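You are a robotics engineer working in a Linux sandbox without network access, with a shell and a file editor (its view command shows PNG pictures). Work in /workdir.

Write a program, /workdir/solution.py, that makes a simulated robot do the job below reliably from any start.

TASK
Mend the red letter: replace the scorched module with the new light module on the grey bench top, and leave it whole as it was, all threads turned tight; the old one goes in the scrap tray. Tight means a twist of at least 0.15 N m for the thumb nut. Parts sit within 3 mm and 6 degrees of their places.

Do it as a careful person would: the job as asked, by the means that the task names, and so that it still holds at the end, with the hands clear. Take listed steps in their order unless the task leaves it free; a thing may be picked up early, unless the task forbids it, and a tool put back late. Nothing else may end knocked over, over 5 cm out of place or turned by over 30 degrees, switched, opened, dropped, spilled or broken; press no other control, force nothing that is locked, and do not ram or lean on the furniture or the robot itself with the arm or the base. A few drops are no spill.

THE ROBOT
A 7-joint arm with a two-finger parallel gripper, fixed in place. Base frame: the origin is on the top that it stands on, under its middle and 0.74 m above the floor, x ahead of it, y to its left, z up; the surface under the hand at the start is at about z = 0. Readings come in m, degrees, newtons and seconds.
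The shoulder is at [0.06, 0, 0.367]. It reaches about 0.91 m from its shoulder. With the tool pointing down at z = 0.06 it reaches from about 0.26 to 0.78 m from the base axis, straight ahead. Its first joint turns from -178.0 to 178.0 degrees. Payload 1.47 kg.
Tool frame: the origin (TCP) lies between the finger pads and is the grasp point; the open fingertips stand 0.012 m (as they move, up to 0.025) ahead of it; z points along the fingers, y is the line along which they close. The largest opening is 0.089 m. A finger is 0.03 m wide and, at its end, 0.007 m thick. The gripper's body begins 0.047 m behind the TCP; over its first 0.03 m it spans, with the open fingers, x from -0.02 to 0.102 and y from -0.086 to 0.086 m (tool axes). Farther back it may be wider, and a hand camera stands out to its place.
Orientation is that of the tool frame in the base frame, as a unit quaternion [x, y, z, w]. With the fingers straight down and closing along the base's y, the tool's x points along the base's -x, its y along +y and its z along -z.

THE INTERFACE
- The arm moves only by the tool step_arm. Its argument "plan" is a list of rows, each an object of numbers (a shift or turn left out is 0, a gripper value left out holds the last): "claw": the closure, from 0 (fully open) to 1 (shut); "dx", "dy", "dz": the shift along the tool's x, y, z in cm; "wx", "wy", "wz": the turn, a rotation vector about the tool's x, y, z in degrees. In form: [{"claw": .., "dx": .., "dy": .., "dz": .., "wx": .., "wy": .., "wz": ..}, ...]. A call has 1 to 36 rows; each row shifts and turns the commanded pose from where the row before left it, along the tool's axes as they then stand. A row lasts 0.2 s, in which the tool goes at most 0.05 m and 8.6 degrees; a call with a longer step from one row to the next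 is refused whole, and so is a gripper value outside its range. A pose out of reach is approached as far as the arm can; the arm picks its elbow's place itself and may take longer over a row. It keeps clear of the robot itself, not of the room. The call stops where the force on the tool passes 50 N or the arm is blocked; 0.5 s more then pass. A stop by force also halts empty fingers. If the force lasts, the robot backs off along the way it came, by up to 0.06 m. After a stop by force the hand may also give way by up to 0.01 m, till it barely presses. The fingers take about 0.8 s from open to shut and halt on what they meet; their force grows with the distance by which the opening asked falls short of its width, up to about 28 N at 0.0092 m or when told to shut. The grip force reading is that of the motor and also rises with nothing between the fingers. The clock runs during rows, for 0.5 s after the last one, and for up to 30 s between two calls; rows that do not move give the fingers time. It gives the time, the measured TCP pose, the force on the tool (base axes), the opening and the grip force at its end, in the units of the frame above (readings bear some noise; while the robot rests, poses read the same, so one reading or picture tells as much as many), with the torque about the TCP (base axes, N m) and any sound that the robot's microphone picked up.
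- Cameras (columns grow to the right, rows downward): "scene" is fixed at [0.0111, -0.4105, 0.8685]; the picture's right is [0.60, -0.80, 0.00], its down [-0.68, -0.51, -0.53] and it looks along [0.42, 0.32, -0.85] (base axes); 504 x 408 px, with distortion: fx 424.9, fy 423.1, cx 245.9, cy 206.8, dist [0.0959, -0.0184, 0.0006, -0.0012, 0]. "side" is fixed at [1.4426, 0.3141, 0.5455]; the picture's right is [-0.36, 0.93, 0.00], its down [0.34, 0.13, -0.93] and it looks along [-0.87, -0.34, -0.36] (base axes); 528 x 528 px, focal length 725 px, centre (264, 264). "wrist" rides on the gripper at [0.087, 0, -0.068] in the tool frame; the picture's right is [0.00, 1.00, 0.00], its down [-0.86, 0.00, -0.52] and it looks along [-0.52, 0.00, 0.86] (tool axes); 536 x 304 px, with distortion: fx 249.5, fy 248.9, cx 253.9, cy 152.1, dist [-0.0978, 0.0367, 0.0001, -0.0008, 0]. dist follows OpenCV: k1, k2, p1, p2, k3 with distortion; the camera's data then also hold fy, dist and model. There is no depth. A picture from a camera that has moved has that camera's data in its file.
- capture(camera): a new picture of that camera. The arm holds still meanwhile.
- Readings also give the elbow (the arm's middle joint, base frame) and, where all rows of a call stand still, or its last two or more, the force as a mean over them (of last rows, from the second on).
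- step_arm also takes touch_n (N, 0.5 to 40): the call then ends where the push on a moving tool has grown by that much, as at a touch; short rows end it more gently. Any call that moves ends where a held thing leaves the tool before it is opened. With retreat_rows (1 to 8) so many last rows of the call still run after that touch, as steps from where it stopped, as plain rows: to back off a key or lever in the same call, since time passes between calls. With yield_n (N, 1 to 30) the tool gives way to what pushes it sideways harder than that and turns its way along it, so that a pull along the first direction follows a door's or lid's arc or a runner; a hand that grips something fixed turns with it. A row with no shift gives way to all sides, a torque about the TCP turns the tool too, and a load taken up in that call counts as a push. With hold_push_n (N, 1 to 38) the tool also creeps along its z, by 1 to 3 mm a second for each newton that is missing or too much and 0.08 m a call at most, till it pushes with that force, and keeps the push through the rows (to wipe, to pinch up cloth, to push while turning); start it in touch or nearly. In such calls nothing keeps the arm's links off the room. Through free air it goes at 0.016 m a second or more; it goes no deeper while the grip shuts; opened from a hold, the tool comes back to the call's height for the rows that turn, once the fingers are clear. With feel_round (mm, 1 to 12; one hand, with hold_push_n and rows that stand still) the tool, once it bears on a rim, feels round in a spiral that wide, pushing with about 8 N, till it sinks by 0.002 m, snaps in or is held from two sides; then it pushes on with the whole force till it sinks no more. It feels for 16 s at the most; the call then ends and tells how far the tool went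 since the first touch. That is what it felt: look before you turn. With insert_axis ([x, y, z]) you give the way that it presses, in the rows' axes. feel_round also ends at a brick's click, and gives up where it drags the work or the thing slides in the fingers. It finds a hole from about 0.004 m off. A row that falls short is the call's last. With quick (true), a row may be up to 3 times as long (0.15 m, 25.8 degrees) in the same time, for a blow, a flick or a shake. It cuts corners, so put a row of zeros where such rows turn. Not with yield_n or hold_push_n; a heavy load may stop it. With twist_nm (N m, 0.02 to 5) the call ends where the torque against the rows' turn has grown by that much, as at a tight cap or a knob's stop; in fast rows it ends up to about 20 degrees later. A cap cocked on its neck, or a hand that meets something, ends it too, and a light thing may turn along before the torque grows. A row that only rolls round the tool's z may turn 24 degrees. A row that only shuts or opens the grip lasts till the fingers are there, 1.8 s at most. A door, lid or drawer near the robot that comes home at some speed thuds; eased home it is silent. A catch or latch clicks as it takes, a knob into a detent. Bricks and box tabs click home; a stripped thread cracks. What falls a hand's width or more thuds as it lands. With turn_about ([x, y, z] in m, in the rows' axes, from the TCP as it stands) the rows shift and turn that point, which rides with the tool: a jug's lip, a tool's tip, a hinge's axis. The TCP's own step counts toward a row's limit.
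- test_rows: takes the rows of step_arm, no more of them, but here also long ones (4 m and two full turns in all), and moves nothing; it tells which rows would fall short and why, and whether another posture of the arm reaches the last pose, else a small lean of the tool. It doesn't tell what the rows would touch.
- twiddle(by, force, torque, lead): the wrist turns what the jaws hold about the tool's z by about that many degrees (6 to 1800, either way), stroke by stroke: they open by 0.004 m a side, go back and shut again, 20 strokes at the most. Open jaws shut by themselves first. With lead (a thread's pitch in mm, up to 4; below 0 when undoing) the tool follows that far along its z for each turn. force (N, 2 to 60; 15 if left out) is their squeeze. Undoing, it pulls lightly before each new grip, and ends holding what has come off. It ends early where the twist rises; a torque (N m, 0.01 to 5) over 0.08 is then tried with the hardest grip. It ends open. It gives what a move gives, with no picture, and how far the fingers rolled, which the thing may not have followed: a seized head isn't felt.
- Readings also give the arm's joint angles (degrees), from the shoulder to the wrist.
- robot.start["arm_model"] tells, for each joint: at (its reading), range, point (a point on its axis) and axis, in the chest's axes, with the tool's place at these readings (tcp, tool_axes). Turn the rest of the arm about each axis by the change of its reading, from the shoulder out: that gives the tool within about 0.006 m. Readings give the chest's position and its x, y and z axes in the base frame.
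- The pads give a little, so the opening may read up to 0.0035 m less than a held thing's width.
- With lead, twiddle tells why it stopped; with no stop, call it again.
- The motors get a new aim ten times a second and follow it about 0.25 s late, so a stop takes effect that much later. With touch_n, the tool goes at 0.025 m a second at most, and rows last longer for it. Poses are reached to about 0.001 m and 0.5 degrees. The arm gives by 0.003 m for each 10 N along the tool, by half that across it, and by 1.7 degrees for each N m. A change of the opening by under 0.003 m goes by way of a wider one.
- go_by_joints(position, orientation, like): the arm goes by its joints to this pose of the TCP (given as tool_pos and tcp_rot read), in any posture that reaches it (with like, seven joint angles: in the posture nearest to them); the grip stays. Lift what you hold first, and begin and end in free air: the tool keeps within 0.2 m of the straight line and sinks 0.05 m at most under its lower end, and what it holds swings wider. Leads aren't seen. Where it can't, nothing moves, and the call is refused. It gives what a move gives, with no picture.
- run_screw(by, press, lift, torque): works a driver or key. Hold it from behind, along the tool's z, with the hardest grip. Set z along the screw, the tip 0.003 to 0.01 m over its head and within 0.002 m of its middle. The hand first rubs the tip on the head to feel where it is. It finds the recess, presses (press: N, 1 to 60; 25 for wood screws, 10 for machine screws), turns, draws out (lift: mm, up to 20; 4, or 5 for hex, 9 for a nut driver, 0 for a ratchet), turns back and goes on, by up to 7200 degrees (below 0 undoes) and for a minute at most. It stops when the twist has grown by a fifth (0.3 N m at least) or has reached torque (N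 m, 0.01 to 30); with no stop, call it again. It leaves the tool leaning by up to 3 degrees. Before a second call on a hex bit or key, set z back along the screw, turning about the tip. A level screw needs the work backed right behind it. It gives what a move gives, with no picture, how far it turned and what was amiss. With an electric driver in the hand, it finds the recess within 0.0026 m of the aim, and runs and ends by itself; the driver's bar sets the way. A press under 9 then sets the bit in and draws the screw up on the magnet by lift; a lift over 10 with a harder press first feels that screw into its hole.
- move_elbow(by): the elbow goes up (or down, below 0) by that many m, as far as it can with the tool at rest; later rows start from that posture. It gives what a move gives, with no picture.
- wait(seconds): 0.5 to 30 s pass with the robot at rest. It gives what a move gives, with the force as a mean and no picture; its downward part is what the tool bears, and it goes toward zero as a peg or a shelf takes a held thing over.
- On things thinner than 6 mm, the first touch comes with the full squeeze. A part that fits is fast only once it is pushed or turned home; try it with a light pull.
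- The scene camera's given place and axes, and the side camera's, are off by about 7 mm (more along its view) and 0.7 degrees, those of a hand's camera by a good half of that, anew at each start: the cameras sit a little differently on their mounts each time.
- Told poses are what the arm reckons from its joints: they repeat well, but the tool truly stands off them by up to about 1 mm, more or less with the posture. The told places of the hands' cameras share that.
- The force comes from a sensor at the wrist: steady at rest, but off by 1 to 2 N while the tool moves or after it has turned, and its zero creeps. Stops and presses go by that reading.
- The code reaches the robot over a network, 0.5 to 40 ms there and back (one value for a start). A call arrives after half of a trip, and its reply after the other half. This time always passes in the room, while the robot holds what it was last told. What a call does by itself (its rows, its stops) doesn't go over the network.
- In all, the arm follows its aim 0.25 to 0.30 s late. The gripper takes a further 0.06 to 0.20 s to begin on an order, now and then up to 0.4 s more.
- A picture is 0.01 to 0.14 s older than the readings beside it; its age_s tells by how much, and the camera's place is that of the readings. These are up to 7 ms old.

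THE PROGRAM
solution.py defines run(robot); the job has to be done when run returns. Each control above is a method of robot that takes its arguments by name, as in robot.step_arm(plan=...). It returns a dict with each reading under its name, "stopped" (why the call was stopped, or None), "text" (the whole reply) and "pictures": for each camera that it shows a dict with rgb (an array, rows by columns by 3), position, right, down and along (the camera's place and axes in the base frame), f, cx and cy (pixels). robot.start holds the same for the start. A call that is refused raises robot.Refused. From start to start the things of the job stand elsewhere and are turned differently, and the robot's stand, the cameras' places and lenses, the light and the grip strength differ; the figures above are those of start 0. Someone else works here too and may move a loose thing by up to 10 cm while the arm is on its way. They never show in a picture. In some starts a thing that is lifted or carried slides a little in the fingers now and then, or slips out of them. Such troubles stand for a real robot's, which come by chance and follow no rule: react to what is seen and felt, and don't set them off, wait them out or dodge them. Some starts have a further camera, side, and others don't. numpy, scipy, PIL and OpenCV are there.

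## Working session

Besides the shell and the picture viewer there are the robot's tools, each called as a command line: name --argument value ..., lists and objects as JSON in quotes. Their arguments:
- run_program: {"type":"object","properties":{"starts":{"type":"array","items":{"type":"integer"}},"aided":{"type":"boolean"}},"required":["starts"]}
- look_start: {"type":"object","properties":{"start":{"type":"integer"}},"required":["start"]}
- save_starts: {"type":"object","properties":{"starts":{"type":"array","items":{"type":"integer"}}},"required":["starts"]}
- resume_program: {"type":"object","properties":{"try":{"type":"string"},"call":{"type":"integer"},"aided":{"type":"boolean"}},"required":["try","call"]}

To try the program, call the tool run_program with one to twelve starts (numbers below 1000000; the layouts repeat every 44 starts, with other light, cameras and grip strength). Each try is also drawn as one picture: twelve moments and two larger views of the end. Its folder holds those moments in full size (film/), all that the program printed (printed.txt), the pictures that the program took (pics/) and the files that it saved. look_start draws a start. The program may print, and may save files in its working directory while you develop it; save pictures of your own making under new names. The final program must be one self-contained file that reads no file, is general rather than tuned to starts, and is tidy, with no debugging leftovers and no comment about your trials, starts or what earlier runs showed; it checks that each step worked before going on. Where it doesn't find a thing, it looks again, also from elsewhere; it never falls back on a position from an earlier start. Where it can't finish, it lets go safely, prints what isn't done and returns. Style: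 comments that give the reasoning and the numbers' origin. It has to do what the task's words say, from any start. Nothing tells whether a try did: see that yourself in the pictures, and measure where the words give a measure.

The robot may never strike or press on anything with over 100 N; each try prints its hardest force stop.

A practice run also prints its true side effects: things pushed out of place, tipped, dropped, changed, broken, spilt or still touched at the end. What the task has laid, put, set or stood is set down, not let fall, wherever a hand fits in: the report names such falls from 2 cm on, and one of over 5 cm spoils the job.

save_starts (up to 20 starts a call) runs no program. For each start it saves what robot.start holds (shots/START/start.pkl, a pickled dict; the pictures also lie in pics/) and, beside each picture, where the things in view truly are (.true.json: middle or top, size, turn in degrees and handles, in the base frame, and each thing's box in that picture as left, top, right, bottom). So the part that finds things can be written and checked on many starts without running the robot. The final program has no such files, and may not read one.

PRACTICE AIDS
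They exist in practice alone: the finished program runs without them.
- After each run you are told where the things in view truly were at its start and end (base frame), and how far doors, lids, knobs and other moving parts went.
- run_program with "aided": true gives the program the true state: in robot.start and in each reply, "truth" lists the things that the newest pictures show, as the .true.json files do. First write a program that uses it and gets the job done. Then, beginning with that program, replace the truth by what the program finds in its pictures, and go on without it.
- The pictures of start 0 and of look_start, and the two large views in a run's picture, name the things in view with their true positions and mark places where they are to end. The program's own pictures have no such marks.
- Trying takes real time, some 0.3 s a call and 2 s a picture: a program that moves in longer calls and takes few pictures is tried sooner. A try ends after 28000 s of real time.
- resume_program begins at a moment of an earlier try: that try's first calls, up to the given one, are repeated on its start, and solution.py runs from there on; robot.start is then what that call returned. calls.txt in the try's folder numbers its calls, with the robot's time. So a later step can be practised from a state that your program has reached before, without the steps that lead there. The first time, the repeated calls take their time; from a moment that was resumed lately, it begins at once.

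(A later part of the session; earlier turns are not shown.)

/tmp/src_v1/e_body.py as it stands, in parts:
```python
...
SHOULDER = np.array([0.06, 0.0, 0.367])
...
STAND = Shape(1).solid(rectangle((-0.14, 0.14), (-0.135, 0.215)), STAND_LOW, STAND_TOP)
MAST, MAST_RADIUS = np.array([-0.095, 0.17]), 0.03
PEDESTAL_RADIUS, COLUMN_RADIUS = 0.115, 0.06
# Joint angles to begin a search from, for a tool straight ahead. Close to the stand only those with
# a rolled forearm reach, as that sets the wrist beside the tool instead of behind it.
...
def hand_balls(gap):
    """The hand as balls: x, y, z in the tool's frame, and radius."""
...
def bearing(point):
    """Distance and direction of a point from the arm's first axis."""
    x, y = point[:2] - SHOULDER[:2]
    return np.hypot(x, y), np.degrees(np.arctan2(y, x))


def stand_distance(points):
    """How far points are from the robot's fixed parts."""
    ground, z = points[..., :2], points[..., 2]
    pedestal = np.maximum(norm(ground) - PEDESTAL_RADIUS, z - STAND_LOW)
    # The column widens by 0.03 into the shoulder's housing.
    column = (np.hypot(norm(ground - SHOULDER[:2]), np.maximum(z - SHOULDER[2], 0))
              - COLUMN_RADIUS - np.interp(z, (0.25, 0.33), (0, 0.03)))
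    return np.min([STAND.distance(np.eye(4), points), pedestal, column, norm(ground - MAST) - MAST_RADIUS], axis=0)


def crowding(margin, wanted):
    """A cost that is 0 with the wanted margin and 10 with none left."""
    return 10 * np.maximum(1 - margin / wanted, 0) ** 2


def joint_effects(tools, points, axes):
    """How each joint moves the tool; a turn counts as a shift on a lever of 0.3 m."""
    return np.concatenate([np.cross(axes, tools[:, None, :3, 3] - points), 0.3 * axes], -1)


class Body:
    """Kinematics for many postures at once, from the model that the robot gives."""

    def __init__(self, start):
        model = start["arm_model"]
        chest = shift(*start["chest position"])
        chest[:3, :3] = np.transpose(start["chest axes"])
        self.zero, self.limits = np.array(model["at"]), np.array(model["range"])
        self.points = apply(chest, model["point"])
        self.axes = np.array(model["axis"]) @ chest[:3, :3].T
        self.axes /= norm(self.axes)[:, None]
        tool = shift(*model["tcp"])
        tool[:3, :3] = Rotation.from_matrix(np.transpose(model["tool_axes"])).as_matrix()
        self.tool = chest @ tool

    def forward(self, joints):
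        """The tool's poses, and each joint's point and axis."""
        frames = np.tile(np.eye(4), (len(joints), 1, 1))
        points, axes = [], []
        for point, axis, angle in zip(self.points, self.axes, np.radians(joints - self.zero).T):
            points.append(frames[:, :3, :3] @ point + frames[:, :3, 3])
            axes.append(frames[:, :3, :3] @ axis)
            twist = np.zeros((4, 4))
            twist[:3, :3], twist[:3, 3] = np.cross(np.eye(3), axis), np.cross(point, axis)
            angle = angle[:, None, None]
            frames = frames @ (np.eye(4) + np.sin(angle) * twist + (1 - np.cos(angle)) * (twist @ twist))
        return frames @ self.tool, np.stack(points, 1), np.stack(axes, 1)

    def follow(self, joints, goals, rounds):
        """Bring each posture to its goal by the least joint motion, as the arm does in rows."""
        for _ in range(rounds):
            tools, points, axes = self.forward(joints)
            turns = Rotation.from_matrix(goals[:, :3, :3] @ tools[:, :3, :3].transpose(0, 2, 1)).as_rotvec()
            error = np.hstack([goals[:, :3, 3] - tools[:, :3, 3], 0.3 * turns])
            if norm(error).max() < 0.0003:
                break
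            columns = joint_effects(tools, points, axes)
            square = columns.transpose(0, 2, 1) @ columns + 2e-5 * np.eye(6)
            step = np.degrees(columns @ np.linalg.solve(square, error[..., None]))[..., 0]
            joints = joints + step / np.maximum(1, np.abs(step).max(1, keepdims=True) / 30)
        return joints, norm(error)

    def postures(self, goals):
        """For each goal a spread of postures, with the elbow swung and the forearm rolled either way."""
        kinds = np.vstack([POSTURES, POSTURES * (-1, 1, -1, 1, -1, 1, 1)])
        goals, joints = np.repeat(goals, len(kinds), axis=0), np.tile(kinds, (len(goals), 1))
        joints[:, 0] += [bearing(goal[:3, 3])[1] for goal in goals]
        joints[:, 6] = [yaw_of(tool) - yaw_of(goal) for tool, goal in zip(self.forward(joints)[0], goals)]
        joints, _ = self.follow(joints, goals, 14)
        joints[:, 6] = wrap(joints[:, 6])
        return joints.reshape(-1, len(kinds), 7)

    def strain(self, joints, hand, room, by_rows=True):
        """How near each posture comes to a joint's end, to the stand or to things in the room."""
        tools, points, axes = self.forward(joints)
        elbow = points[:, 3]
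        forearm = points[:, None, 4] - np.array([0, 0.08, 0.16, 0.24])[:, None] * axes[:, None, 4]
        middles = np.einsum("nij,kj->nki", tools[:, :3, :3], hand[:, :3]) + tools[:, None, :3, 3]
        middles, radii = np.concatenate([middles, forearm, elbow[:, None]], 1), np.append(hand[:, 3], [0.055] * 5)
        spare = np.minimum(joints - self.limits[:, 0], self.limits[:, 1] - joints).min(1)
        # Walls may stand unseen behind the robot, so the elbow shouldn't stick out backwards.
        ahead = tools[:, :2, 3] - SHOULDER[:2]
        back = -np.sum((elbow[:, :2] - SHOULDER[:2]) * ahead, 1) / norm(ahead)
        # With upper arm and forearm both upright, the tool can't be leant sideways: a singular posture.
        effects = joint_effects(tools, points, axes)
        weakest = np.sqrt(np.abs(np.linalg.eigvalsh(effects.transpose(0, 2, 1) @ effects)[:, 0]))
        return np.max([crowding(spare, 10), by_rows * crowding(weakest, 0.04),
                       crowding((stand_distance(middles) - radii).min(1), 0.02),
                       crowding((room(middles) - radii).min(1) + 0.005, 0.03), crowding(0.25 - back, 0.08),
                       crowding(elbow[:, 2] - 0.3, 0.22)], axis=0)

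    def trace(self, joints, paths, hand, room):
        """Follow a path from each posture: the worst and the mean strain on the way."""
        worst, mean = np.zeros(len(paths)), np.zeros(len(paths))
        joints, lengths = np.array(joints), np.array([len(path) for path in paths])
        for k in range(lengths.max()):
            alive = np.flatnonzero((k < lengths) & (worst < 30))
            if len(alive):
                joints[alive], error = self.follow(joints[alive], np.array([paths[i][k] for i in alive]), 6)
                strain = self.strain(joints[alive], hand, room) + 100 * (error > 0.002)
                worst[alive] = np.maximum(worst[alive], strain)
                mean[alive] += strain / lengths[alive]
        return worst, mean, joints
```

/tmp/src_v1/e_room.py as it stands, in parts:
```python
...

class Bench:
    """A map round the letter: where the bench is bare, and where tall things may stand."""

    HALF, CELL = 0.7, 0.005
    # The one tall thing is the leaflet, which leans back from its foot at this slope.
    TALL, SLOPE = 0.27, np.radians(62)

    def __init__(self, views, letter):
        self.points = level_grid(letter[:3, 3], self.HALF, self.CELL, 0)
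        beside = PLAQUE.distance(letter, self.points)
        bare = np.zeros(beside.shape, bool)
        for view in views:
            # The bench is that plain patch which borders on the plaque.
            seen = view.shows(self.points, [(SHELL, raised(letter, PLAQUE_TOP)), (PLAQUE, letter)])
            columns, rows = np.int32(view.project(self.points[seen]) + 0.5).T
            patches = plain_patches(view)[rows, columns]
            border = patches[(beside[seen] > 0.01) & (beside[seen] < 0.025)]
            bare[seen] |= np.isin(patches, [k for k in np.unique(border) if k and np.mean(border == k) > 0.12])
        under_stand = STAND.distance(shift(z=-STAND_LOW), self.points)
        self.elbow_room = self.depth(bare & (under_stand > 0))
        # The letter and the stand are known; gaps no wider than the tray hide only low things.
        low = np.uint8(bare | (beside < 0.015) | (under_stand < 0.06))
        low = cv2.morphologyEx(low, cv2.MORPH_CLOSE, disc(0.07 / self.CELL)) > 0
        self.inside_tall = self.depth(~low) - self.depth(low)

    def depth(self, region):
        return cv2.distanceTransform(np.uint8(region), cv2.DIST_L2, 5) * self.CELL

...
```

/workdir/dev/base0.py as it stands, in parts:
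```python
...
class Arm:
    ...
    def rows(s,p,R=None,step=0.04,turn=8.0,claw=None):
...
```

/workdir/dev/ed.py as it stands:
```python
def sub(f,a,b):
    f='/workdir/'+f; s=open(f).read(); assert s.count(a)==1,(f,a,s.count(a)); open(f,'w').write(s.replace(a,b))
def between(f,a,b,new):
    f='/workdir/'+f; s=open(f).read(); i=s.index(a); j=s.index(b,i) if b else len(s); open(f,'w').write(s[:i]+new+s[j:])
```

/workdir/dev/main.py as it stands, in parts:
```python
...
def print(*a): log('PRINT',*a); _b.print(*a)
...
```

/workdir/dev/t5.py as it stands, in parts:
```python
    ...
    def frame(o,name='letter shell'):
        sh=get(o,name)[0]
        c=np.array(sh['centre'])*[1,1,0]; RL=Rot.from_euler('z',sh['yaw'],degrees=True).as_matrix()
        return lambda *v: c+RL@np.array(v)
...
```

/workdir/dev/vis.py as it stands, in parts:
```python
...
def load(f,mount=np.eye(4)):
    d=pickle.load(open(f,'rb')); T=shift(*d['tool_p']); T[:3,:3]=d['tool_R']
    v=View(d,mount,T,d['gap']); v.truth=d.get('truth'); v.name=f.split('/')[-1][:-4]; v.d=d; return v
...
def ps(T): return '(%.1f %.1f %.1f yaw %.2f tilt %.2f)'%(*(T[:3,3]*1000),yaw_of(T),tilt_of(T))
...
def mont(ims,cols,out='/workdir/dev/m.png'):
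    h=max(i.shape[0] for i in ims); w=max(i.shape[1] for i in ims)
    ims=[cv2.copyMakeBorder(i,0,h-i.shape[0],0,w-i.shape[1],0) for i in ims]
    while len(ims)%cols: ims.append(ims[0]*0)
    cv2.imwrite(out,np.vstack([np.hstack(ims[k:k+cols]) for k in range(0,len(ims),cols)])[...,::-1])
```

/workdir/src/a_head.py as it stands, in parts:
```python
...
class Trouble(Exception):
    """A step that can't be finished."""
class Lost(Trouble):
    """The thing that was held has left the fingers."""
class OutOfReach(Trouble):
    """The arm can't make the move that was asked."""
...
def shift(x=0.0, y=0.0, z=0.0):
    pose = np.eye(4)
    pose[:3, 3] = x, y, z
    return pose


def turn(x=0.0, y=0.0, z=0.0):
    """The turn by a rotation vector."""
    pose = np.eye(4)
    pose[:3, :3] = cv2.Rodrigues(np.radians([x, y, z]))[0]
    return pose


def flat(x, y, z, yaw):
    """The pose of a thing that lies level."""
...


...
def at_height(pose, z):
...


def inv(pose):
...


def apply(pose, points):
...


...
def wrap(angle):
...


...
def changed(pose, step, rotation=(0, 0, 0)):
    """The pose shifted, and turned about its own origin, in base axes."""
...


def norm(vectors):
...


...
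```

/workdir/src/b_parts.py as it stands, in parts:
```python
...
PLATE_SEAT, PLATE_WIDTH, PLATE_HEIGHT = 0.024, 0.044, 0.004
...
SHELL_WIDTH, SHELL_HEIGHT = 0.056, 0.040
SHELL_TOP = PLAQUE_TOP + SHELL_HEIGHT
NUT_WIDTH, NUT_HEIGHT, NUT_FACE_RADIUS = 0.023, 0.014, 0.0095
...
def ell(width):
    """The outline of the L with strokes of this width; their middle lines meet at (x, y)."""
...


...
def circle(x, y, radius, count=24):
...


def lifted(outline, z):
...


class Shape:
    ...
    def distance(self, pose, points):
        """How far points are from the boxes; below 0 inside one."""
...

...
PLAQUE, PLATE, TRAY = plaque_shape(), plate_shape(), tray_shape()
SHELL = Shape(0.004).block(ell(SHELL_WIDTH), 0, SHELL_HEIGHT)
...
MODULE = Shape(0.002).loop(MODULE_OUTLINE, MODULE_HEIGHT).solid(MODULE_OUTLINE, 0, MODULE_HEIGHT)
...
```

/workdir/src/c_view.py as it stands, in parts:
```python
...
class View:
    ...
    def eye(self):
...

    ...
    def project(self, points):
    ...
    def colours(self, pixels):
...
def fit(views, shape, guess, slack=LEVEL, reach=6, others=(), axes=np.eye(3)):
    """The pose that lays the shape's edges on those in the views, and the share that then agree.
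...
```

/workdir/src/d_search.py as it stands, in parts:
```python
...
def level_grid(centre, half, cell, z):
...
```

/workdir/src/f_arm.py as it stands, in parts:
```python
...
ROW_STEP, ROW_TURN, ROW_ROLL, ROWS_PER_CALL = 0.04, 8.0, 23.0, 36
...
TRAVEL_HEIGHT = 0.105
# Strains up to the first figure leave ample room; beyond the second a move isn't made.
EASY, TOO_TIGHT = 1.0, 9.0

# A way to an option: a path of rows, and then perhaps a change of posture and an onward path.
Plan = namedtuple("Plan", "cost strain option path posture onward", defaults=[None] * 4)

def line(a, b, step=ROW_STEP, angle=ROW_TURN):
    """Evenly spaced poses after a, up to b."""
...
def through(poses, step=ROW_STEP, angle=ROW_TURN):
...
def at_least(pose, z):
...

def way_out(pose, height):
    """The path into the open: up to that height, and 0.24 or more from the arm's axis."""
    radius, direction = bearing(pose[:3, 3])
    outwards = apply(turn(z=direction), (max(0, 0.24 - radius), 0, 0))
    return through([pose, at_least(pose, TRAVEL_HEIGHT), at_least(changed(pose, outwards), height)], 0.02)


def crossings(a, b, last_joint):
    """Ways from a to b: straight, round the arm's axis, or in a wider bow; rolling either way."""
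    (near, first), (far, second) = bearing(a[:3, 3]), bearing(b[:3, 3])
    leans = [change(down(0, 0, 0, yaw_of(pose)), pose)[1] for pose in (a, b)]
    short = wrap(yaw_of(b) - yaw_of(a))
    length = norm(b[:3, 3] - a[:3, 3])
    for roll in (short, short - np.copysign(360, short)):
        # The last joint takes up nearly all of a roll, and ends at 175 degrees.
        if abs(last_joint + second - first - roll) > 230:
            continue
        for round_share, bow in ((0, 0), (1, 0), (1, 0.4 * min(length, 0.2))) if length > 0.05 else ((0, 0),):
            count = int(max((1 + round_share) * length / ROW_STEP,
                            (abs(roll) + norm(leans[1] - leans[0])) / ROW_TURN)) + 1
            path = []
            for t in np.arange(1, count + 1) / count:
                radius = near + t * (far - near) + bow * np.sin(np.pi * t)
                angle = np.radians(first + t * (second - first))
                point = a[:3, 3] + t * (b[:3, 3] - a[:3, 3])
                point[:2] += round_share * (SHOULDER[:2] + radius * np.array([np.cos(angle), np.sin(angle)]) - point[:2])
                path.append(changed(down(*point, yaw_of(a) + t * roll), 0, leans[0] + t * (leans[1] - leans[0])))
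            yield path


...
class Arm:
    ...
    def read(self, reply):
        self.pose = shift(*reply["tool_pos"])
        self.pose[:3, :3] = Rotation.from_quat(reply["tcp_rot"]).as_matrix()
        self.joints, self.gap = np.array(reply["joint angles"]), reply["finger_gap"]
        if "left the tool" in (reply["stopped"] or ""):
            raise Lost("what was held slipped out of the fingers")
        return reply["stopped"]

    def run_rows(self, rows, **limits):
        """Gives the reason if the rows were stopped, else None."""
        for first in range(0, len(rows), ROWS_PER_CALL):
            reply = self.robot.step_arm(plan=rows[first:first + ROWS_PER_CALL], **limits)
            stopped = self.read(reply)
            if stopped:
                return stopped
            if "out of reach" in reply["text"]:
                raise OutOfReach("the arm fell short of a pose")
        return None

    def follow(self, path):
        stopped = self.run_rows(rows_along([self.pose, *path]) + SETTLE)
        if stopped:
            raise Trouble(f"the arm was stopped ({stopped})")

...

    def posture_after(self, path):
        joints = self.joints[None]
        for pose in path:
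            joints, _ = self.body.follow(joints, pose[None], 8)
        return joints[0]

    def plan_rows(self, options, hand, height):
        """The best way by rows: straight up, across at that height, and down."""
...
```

View /workdir/dev/m.png

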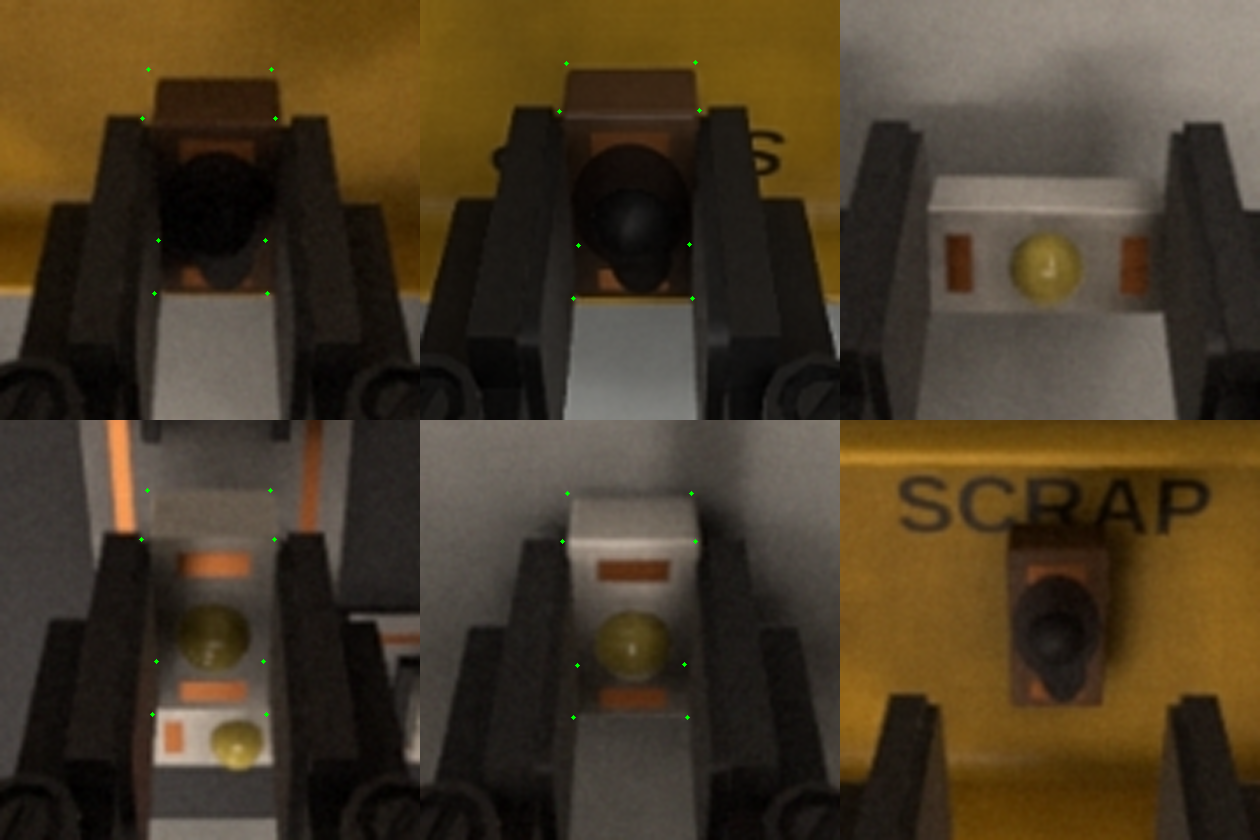

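```bash
cd /workdir && cat > dev/y8.py <<'E'
exec(open('/workdir/dev/vis.py').read())
ims=[]
for r,n in (('8',230),('8',214),('15',None),('8',208)):
    if n is None: continue
    m=pickle.load(open(f'runs/014_start{r}/mount.pkl','rb')); v=load(f'runs/014_start{r}/s_{n:04d}.pkl',m)
    g=min([flat(t['centre'][0],t['centre'][1],t['foot_top_z'][0],t['yaw']) for t in v.truth if t['name']=='light module' and 'centre' in t],key=lambda p:p[2,3])
    P,s=fit([v],MODULE,at_height(g,0)); 
    X,Y=np.meshgrid(np.arange(-0.025,0.025,0.0001),np.arange(-0.015,0.015,0.0001))
    im=np.clip(v.colours(v.project(apply(P,np.stack([X,Y,X*0+0.011],-1)))),0,255).astype(np.uint8).copy(); im[::10,::50]=(0,255,0); im[::50,::10]=(0,255,0); ims.append(im)
    w=(im[...,0].astype(float)-im[...,2]); a=np.median(w[121:179],0); a=a>(a.max()*0.45); print(X[0,1:][a[1:]!=a[:-1]]*1e3)
    for sl in (slice(105,125),slice(375,395)):
        a=np.median(w[:,sl],1); a=a>(a.max()*0.55); print('  y',Y[1:,0][a[1:]!=a[:-1]]*1e3)
# bridge
from scipy.spatial import ConvexHull
G=level_grid((0,0),0.1,0.002,0.001).reshape(-1,3); G=G[PLATE.distance(np.eye(4),G)<0]; com=G.mean(0); print(com*1e3)
fing=np.array([(-0.048+sx*x,-0.023+y,0.02) for sx in(-1,1) for x in (0.022,0.03,0.037) for y in (-0.015,0,0.015)])
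res=[]
for yaw in range(0,360,5):
  for x in np.arange(-0.01,0.07,0.003):
    for y in np.arange(-0.03,0.06,0.003):
        T=flat(x,y,0,yaw)@shift(0.048,0.023)
        c=SHELL.distance(np.eye(4),apply(T,fing)).min()
        if c<0.004: continue
        S=apply(T,G)+(0,0,0.02); S=S[SHELL.distance(np.eye(4),S)<-0.004][:,:2]
        if len(S)<20: continue
        try: h=ConvexHull(S)
        except: continue
        m=-(h.equations[:,:2]@apply(T,com)[:2]+h.equations[:,2]).max()
        res.append((min(m,2*c),m,c,yaw,T))
res.sort(key=lambda r:-r[0]); seen=[]
for r in res:
    if all(abs(wrap(r[3]-s))>=20 for s in seen) and len(seen)<6:
        seen.append(r[3]); print(np.array(r[:3])*1e3,ps(r[4]))
        im=np.zeros((300,500,3),np.uint8); f=lambda P:np.int32(P[:,:2]*(900,-900)+(250,150))
        cv2.fillPoly(im,[f(ell(SHELL_WIDTH))],(200,30,30)); cv2.polylines(im,[f(apply(r[4],lifted(ell(PLATE_WIDTH),0)))],True,(255,255,255))
        for p in f(apply(r[4],np.vstack([fing,com]))): cv2.circle(im,tuple(p),2,(0,255,0),-1)
        ims.append(im)
mont(ims,3)
E
python dev/y8.py
```

```text
[-14.9 -10.2  -4.8   7.9  12.   15.3]
  y [-5.4  5.4]
  y [-5.5  5.8]
[-15.1 -10.9  -5.8   5.3  11.3  15.1]
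  y [-5.6  5.6]
  y [-5.8  5.8]
[-15.8 -10.1  -5.8   5.5  11.2  15.1]
  y [-5.2  5.5]
  y [-5.5  6.3]
[-24.12 -25.27   1.  ]
[20.87 20.87 10.73] (12.8 -48.6 0.0 yaw -130.00 tilt 0.00)
[18.76 18.97  9.38] (-11.4 -46.6 0.0 yaw -165.00 tilt 0.00)
[14.65 14.65  7.83] (-23.8 -36.7 0.0 yaw 175.00 tilt 0.00)
[4.52 4.52 4.77] (-27.2 -12.6 0.0 yaw 155.00 tilt 0.00)
[-5.53 -5.53  4.25] (63.2 23.0 0.0 yaw 20.00 tilt 0.00)
[-11.2  -11.2    4.73] (45.0 42.5 0.0 yaw 40.00 tilt 0.00)
```

View /workdir/dev/m.png

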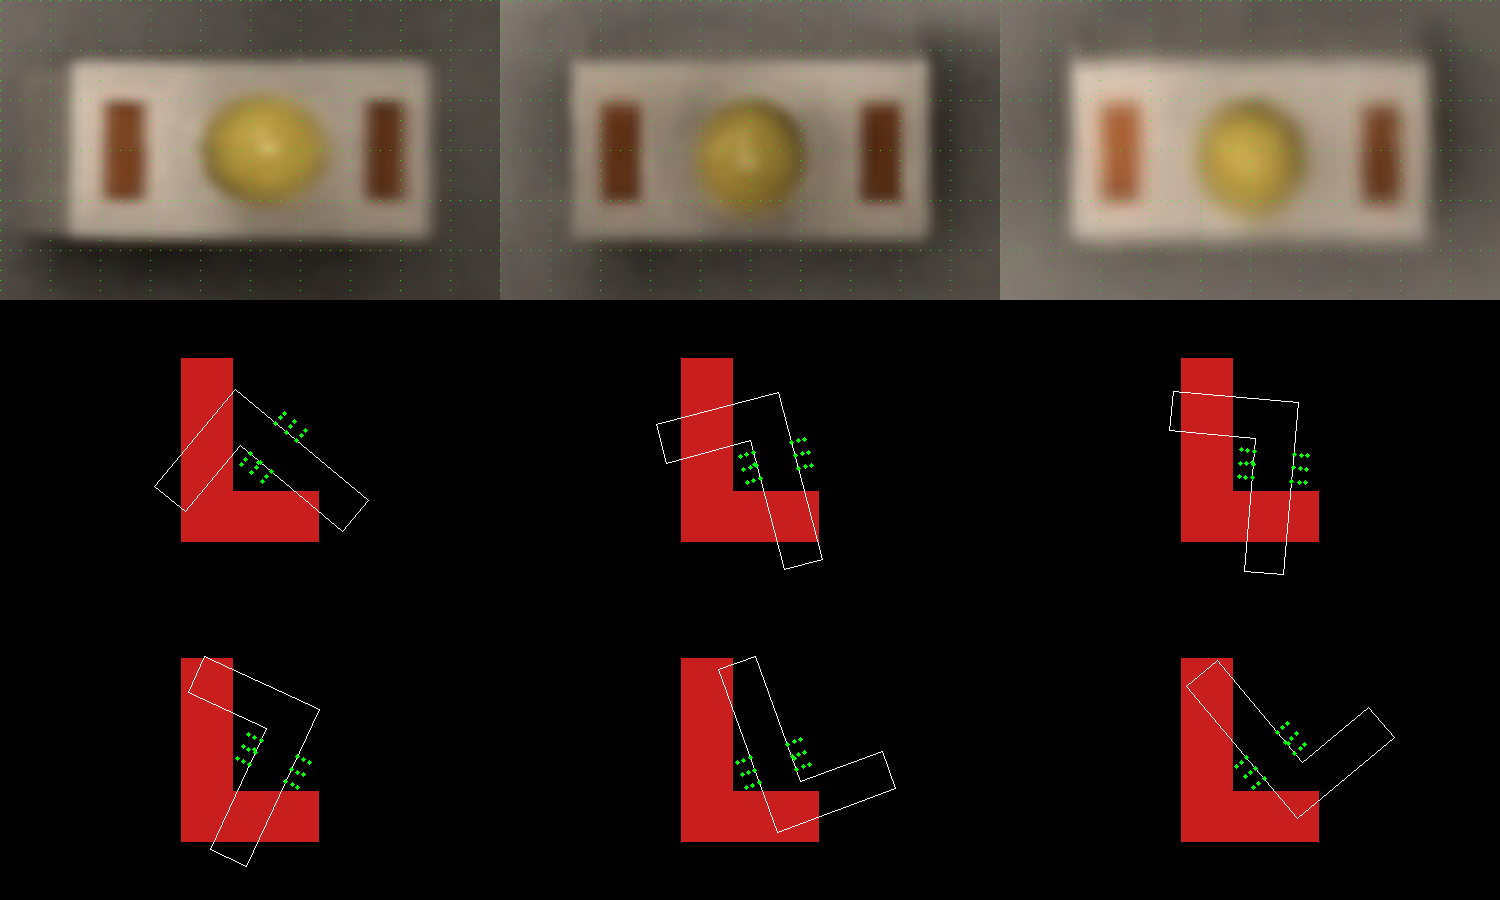

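```bash
cd /workdir && cat > /tmp/e1.py <<'E'
exec(open('/workdir/dev/ed.py').read())
f='src/e_body.py'
sub(f,'''PEDESTAL_RADIUS, COLUMN_RADIUS = 0.115, 0.06
''','''PEDESTAL_RADIUS, COLUMN_RADIUS = 0.115, 0.063
# The links as balls, sized to where the arm stops itself: the joint that carries the ball,
# its place from that joint with the arm stretched upright, and its radius.
SHOULDER_BALLS = np.array([(1, 0, 0.085, 0, 0.051), (1, 0, 0.075, 0.09, 0.058)])
ARM_BALLS = np.array([(3, 0, -0.025, 0, 0.075),                                 # elbow
                      (4, 0, 0, -0.2, 0.045), (4, 0, 0, -0.11, 0.052),          # forearm
                      (4, 0, -0.065, -0.07, 0.038), (4, 0, -0.087, 0, 0.036),   # its bow
                      (5, 0, 0, 0, 0.045), (5, -0.037, -0.04, 0, 0.038)])       # wrist
''')
between(f,'    # The column widens','    return np.min([STAND','''    column = np.hypot(norm(ground - SHOULDER[:2]), np.maximum(z - SHOULDER[2], 0)) - COLUMN_RADIUS
''')
between(f,'def joint_effects','    def follow(','''class Body:
    """Kinematics for many postures at once, from the model that the robot gives."""

    def __init__(self, start):
        model = start["arm_model"]
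        chest = shift(*start["chest position"])
        chest[:3, :3] = np.transpose(start["chest axes"])
        self.limits, self.points = np.array(model["range"]), apply(chest, model["point"])
        self.axes = np.array(model["axis"]) @ chest[:3, :3].T
        self.axes /= norm(self.axes)[:, None]
        tool = shift(*model["tcp"])
        tool[:3, :3] = Rotation.from_matrix(np.transpose(model["tool_axes"])).as_matrix()
        # Restate the model for all joints at 0.
        frames = self.frames(-np.array([model["at"]]))
        self.tool = frames[0, -1] @ chest @ tool
        (self.points,), (self.axes,) = self.lines(frames)

    def frames(self, joints):
        """How each link has moved from where it is with all joints at 0."""
        frames = [np.eye(4)]
        for point, axis, angle in zip(self.points, self.axes, np.radians(joints).T[..., None, None]):
            twist = np.zeros((4, 4))
            twist[:3, :3], twist[:3, 3] = np.cross(np.eye(3), axis), np.cross(point, axis)
            frames.append(frames[-1] @ (np.eye(4) + np.sin(angle) * twist + (1 - np.cos(angle)) * (twist @ twist)))
        return np.stack(frames[1:], 1)

    def lines(self, frames):
        """Each joint's point and axis."""
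        return carried(frames, self.points), (frames[..., :3, :3] @ self.axes[..., None])[..., 0]

    def tools(self, frames):
        return frames[:, -1] @ self.tool

    def joint_effects(self, frames):
        """How each joint moves the tool; a turn counts as a shift on a lever of 0.3 m."""
        points, axes = self.lines(frames)
        return np.concatenate([np.cross(axes, self.tools(frames)[:, None, :3, 3] - points), 0.3 * axes], -1)

    def middles(self, frames, balls):
        links = np.int32(balls[:, 0])
        return carried(frames[:, links], self.points[links] + balls[:, 1:4])

''')
sub(f,'''def crowding(''','''def carried(frames, points):
    """Each point moved by its own frame."""
    return (frames[..., :3, :3] @ points[..., None])[..., 0] + frames[..., :3, 3]


def crowding(''')
sub(f,'''            tools, points, axes = self.forward(joints)
            turns''','''            frames = self.frames(joints)
            tools = self.tools(frames)
            turns''')
sub(f,'columns = joint_effects(tools, points, axes)','columns = self.joint_effects(frames)')
sub(f,'zip(self.forward(joints)[0], goals)','zip(self.tools(self.frames(joints)), goals)')
between(f,'    def strain(','    def trace(','''    def strain(self, joints, hand, room, by_rows=True):
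        """How near each posture comes to a joint's end, to the robot itself or to things in the room."""
        frames = self.frames(joints)
        middles = np.hstack([carried(self.tools(frames)[:, None], hand[:, :3]), self.middles(frames, ARM_BALLS)])
        radii = np.append(hand[:, 3], ARM_BALLS[:, 4])
        shoulder = norm(middles[:, :, None] - self.middles(frames, SHOULDER_BALLS)[:, None]) - SHOULDER_BALLS[:, 4]
        itself = np.minimum(stand_distance(middles), shoulder.min(-1))
        spare = np.minimum(joints - self.limits[:, 0], self.limits[:, 1] - joints).min(1)
        # With upper arm and forearm both upright, the tool can't be leant sideways: a singular posture.
        effects = self.joint_effects(frames)
        weakest = np.sqrt(np.abs(np.linalg.eigvalsh(effects.transpose(0, 2, 1) @ effects)[:, 0]))
        elbow_height = middles[:, len(hand), 2]
        return np.max([crowding(spare, 10), by_rows * crowding(weakest, 0.04), crowding((itself - radii).min(1), 0.02),
                       crowding((room(middles) - radii).min(1) + 0.005, 0.03), crowding(elbow_height - 0.3, 0.22)], 0)

''')

f='src/e_room.py'
sub(f,'''class Bench:
''','''class Walls:
    """The corner in which the bench stands. Its walls are too plain to be told from the bench's top in
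    a picture; they run 0.38 behind the letter's middle and 0.6 to its right, and leave the stand room."""

    def __init__(self, letter):
        self.into_corner = inv(at_height(letter, 0))
        self.corner = np.maximum((0.6, 0.38), apply(self.into_corner, SHOULDER)[:2] + 0.24)

    def distance(self, points):
        return (self.corner - apply(self.into_corner, points)[..., :2]).min(-1)


class Bench:
''')
sub(f,'''    def __init__(self, views, letter):
        self.points = level_grid''','''    def __init__(self, views, letter, walls):
        self.points = level_grid''')
sub(f,'''        self.elbow_room = self.depth(bare & (under_stand > 0))''','''        self.elbow_room = self.depth(bare & (under_stand > 0) & (walls.distance(self.points) > 0))''')

f='src/f_arm.py'
sub(f,'''EASY, TOO_TIGHT = 1.0, 9.0
''','''EASY, TOO_TIGHT = 1.0, 9.0
# In a move by the joints the tool must keep near a straight line, which it does over this many degrees.
SWING_STAGE = 50
''')
between(f,'def way_out','def crossings','''def drawn_back(pose, z):
    """The tool moved back along its fingers until it is that high."""
    return pose @ shift(z=max(0, z - pose[2, 3]) / pose[2, 2])


def way_out(pose, height):
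    """The path into the open: up to that height, and 0.24 or more from the arm's axis."""
    back = drawn_back(pose, TRAVEL_HEIGHT)
    radius, direction = bearing(back[:3, 3])
    outwards = apply(turn(z=direction), (max(0, 0.24 - radius), 0, 0))
    return through([pose, back, at_least(changed(back, outwards), height)], 0.02)


''')
sub(f,'''        if "left the tool" in (reply["stopped"] or ""):
            raise Lost("what was held slipped out of the fingers")
        return reply["stopped"]
''','''        stopped = reply["stopped"] or ""
        if "left the tool" in stopped:
            raise Lost("what was held slipped out of the fingers")
        if "out of reach" in reply["text"] or "robot's body" in stopped:
            raise OutOfReach("the arm fell short of a pose")
        return stopped
''')
sub(f,'''        """Gives the reason if the rows were stopped, else None."""
        for first in range(0, len(rows), ROWS_PER_CALL):
            reply = self.robot.step_arm(plan=rows[first:first + ROWS_PER_CALL], **limits)
            stopped = self.read(reply)
            if stopped:
                return stopped
            if "out of reach" in reply["text"]:
                raise OutOfReach("the arm fell short of a pose")
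''','''        """Gives the reason if the rows were stopped, else None."""
        for first in range(0, len(rows), ROWS_PER_CALL):
            stopped = self.read(self.robot.step_arm(plan=rows[first:first + ROWS_PER_CALL], **limits))
            if stopped:
                return stopped
''')
between(f,'    def posture_after',None,'''    def plan_rows(self, options, hand):
        """The best way by rows: back to the travel height, across, and in."""
        rise = line(self.pose, drawn_back(self.pose, TRAVEL_HEIGHT))
        risen, ways = self.joints[None], []
        for pose in rise:
            risen, _ = self.body.follow(risen, pose[None], 8)
        for index, (poses, _) in enumerate(options):
            end, work = drawn_back(poses[0], TRAVEL_HEIGHT), through(poses, 0.02, 15)
            ways += [(index, across + line(end, poses[0]), work) for across in crossings(rise[-1], end, risen[0, 6])]
        if not ways:
            return Plan(np.inf, np.inf)
        worst, mean, _ = self.body.trace(risen, [path + work for _, path, work in ways], hand, self.room)
        costs = worst + mean + [options[index][1] + 0.01 * len(path) for index, path, _ in ways]
        index, path, _ = ways[costs.argmin()]
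        return Plan(costs.min(), worst[costs.argmin()], index, rise + path)

    def plan_joints(self, options, hand, height):
        """The best way with a change of posture, which is made in the open at that height."""
        leave = way_out(self.pose, height)
        leaving, _, risen = self.body.trace(self.joints, [leave], hand, self.room)
        postures = self.body.postures([poses[0] for poses, _ in options])
        indices = np.repeat(np.arange(len(options)), postures.shape[1])
        # Traced outwards, each posture gives the one from which rows should lead back to it.
        outs = [way_out(poses[0], height) for poses, _ in options]
        _, _, postures = self.body.trace(postures.reshape(-1, 7), [outs[i] for i in indices], hand, self.room)
        backs = [out[::-1] + through([poses[0], *poses], 0.02, 15) for out, (poses, _) in zip(outs, options)]
        worst, mean, _ = self.body.trace(postures, [backs[i] for i in indices], hand, self.room)

        def room(points):
            return np.minimum(self.room(points), points[..., 2] - SHELL_TOP - NUT_HEIGHT) - 0.02

        for t in np.linspace(0, 1, 24)[1:]:
            worst = np.maximum(worst, self.body.strain(risen + t * (postures - risen), hand, room, by_rows=False))
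        worst = np.maximum(worst, leaving)
        # A short swing is preferred, and a forearm that isn't rolled, from which most places are reached.
        costs = (worst + mean + np.array([cost for _, cost in options])[indices] + EASY
                 + 0.002 * np.abs(postures - risen).max(1) + 0.004 * np.abs(postures[:, 4]))
        best = costs.argmin()
        index = indices[best]
        return Plan(costs[best], worst[best], index, leave, postures[best], outs[index][::-1] + options[index][0][:1])

    def go(self, options, limit=TOO_TIGHT):
        """Go to the first pose of the best option, in a posture fit for its further poses.

        An option is a list of poses and a cost for choosing it. Gives the index of the one chosen.
        """
        hand = np.vstack([hand_balls(self.gap), self.load])
        # The arm may place its elbow otherwise than foreseen, or refuse: then plan anew from where it is.
        for heights in ((0.17, 0.32), (0.22,), (0.27,), (0.42,)):
            plans = [self.plan_rows(options, hand)] if len(heights) > 1 else []
            if not plans or plans[0].strain > EASY or plans[0].cost > min(cost for _, cost in options) + 2 * EASY:
                plans += [self.plan_joints(options, hand, height) for height in heights]
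            # A cramped posture has to be left, by a way that is no worse than it.
            bound = max(limit, self.body.strain(self.joints[None], hand, self.room)[0] + EASY)
            plans = [plan for plan in plans if plan.strain < bound]
            if plans:
                try:
                    return self.carry_out(min(plans, key=lambda plan: plan.cost))
                except (OutOfReach, self.robot.Refused):
                    continue
        raise OutOfReach("the arm has no room for the move")

    def carry_out(self, plan):
        self.follow(plan.path)
        if plan.posture is not None:
            self.swing(plan.posture)
            self.follow(line(self.pose, plan.onward[0]) + plan.onward[1:])
        return plan.option

    def swing(self, posture):
        count = int(np.abs(posture - self.joints)[:6].max() / SWING_STAGE) + 1
        stages = np.linspace(self.joints, posture, count + 1)[1:]
        for joints, goal in zip(stages, self.body.tools(self.body.frames(stages))):
            stopped = self.read(self.robot.go_by_joints(
                position=goal[:3, 3].tolist(), orientation=Rotation.from_matrix(goal[:3, :3]).as_quat().tolist(),
                like=joints.tolist()))
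            if stopped:
                raise Trouble(f"the arm was stopped ({stopped})")
''')
sub('src/e_body.py','''        joints, lengths = np.array(joints), np.array([len(path) for path in paths])''','''        joints, lengths = np.broadcast_to(joints, (len(paths), 7)).copy(), np.array([len(path) for path in paths])''')
sub('src/e_body.py','"""Follow a path from each posture: the worst and the mean strain on the way."""','"""Follow the paths from one posture, or each from its own: the worst and mean strains, and the last postures."""')
E
python /tmp/e1.py; cat dev/q6.py | head -70
```

```text
# offline dry run of the planner over all layouts, with a kinematic fake robot
exec(open('/workdir/dev/vis.py').read())
sys.path.insert(0,'dev'); from rect import truth
class R: pass
V=len(sys.argv)==2
def dry(i):
    r=R(); r.start=pickle.load(open(f'shots/{i}/start.pkl','rb')); T=truth(i)
    j=Job(r); a=j.arm; out=[]
    def follow(path):
        w,m,q=a.body.trace([a.joints],[path],hand_balls(a.gap),a.room); a.joints=q[0]; a.pose=path[-1]; a.w=max(a.w,w[0]); V and print('   ',ps(a.pose),np.round(a.joints),w)
    def swing(goal,q): a.joints=q; a.pose=goal; a.sw+='J'
    a.follow=follow; a.swing=swing; a.look=lambda *x:None; a.w=0; a.sw=''
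    def rep(n): V and print(n); out.append('%s %.0f%s'%(n,a.w,a.sw)); a.w=0; a.sw=''
    L=flat(*T['letter shell']['centre'][:2],0,T['letter shell']['yaw']); j.eyes.letter=L
    room0=a.room; a.room=lambda p:p[...,2]; a.move(at_least(a.pose,0.34)); a.room=room0; a.w=0
    def step(n,f):
        try: x=f(); rep(n+(str(x) if x else ''))
        except OutOfReach: out.append(n+' FAIL'); return False
        return True
    step('ov',lambda:(j.eyes.look_down(L[:3,3],0.34),j.eyes.look_all_round()) and None)
    a.room=lambda p:np.maximum(p[...,2]*.47-(apply(inv(L),p)[...,1]-0.148)*.88,p[...,2]-.27)
    step('cal',lambda:[j.eyes.look_down(L[:3,3],z,*s) for z,ss in ((0.19, ((120, 0.07), (40, -0.08), (-40, 0.08), (-120, -0.07))),(0.12, ((-100, 0), (0, 0), (100, 0)))) for s in ss] and None)
    a.gap=0.036
    def nut(s):
        e=j.on_stud(s,SHELL_TOP)@GRIPS[THUMB_NUT][0].pose; roll,sw=j.go_for_strokes(e,-1); a.move(*[e@turn(z=roll-p*sw) for p in (0,.5,1)]); return '/%d'%sw
    def pick(P,grips,limit=9):
        a.gap=grips[0].gap; k=a.go([([P@g.pose@shift(z=-HOVER),P@g.pose],g.cost) for g in grips],limit); a.gap=grips[k].gap; a.move(P@grips[k].pose,a.pose); return '/%d'%k if len(grips)<20 else '/y%d,l%d'%(k//5*15,(-40,-28,-16,16,28)[k%5])
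    for s in STUDS: step('nut',lambda:nut(s)); j.eyes.look_down(L[:3,3],0.17)
    step('shell',lambda:pick(raised(L,.01),GRIPS[RED_SHELL]))
    for c in CRADLES: step('c',lambda:pick(j.in_cradle(c),GRIPS[OLD_MODULE]))
    M=flat(*T['light module']['centre'][:2],0,T['light module']['yaw'])
    if not step('mod',lambda:pick(M,GRIPS[NEW_MODULE],4)): step('lean',lambda:pick(M,leaning_grips()))
    return out
for i in map(int,sys.argv[1:]):
    t=time.time(); print(i,' | '.join(dry(i)),'%.0fs'%(time.time()-t),flush=True)
```

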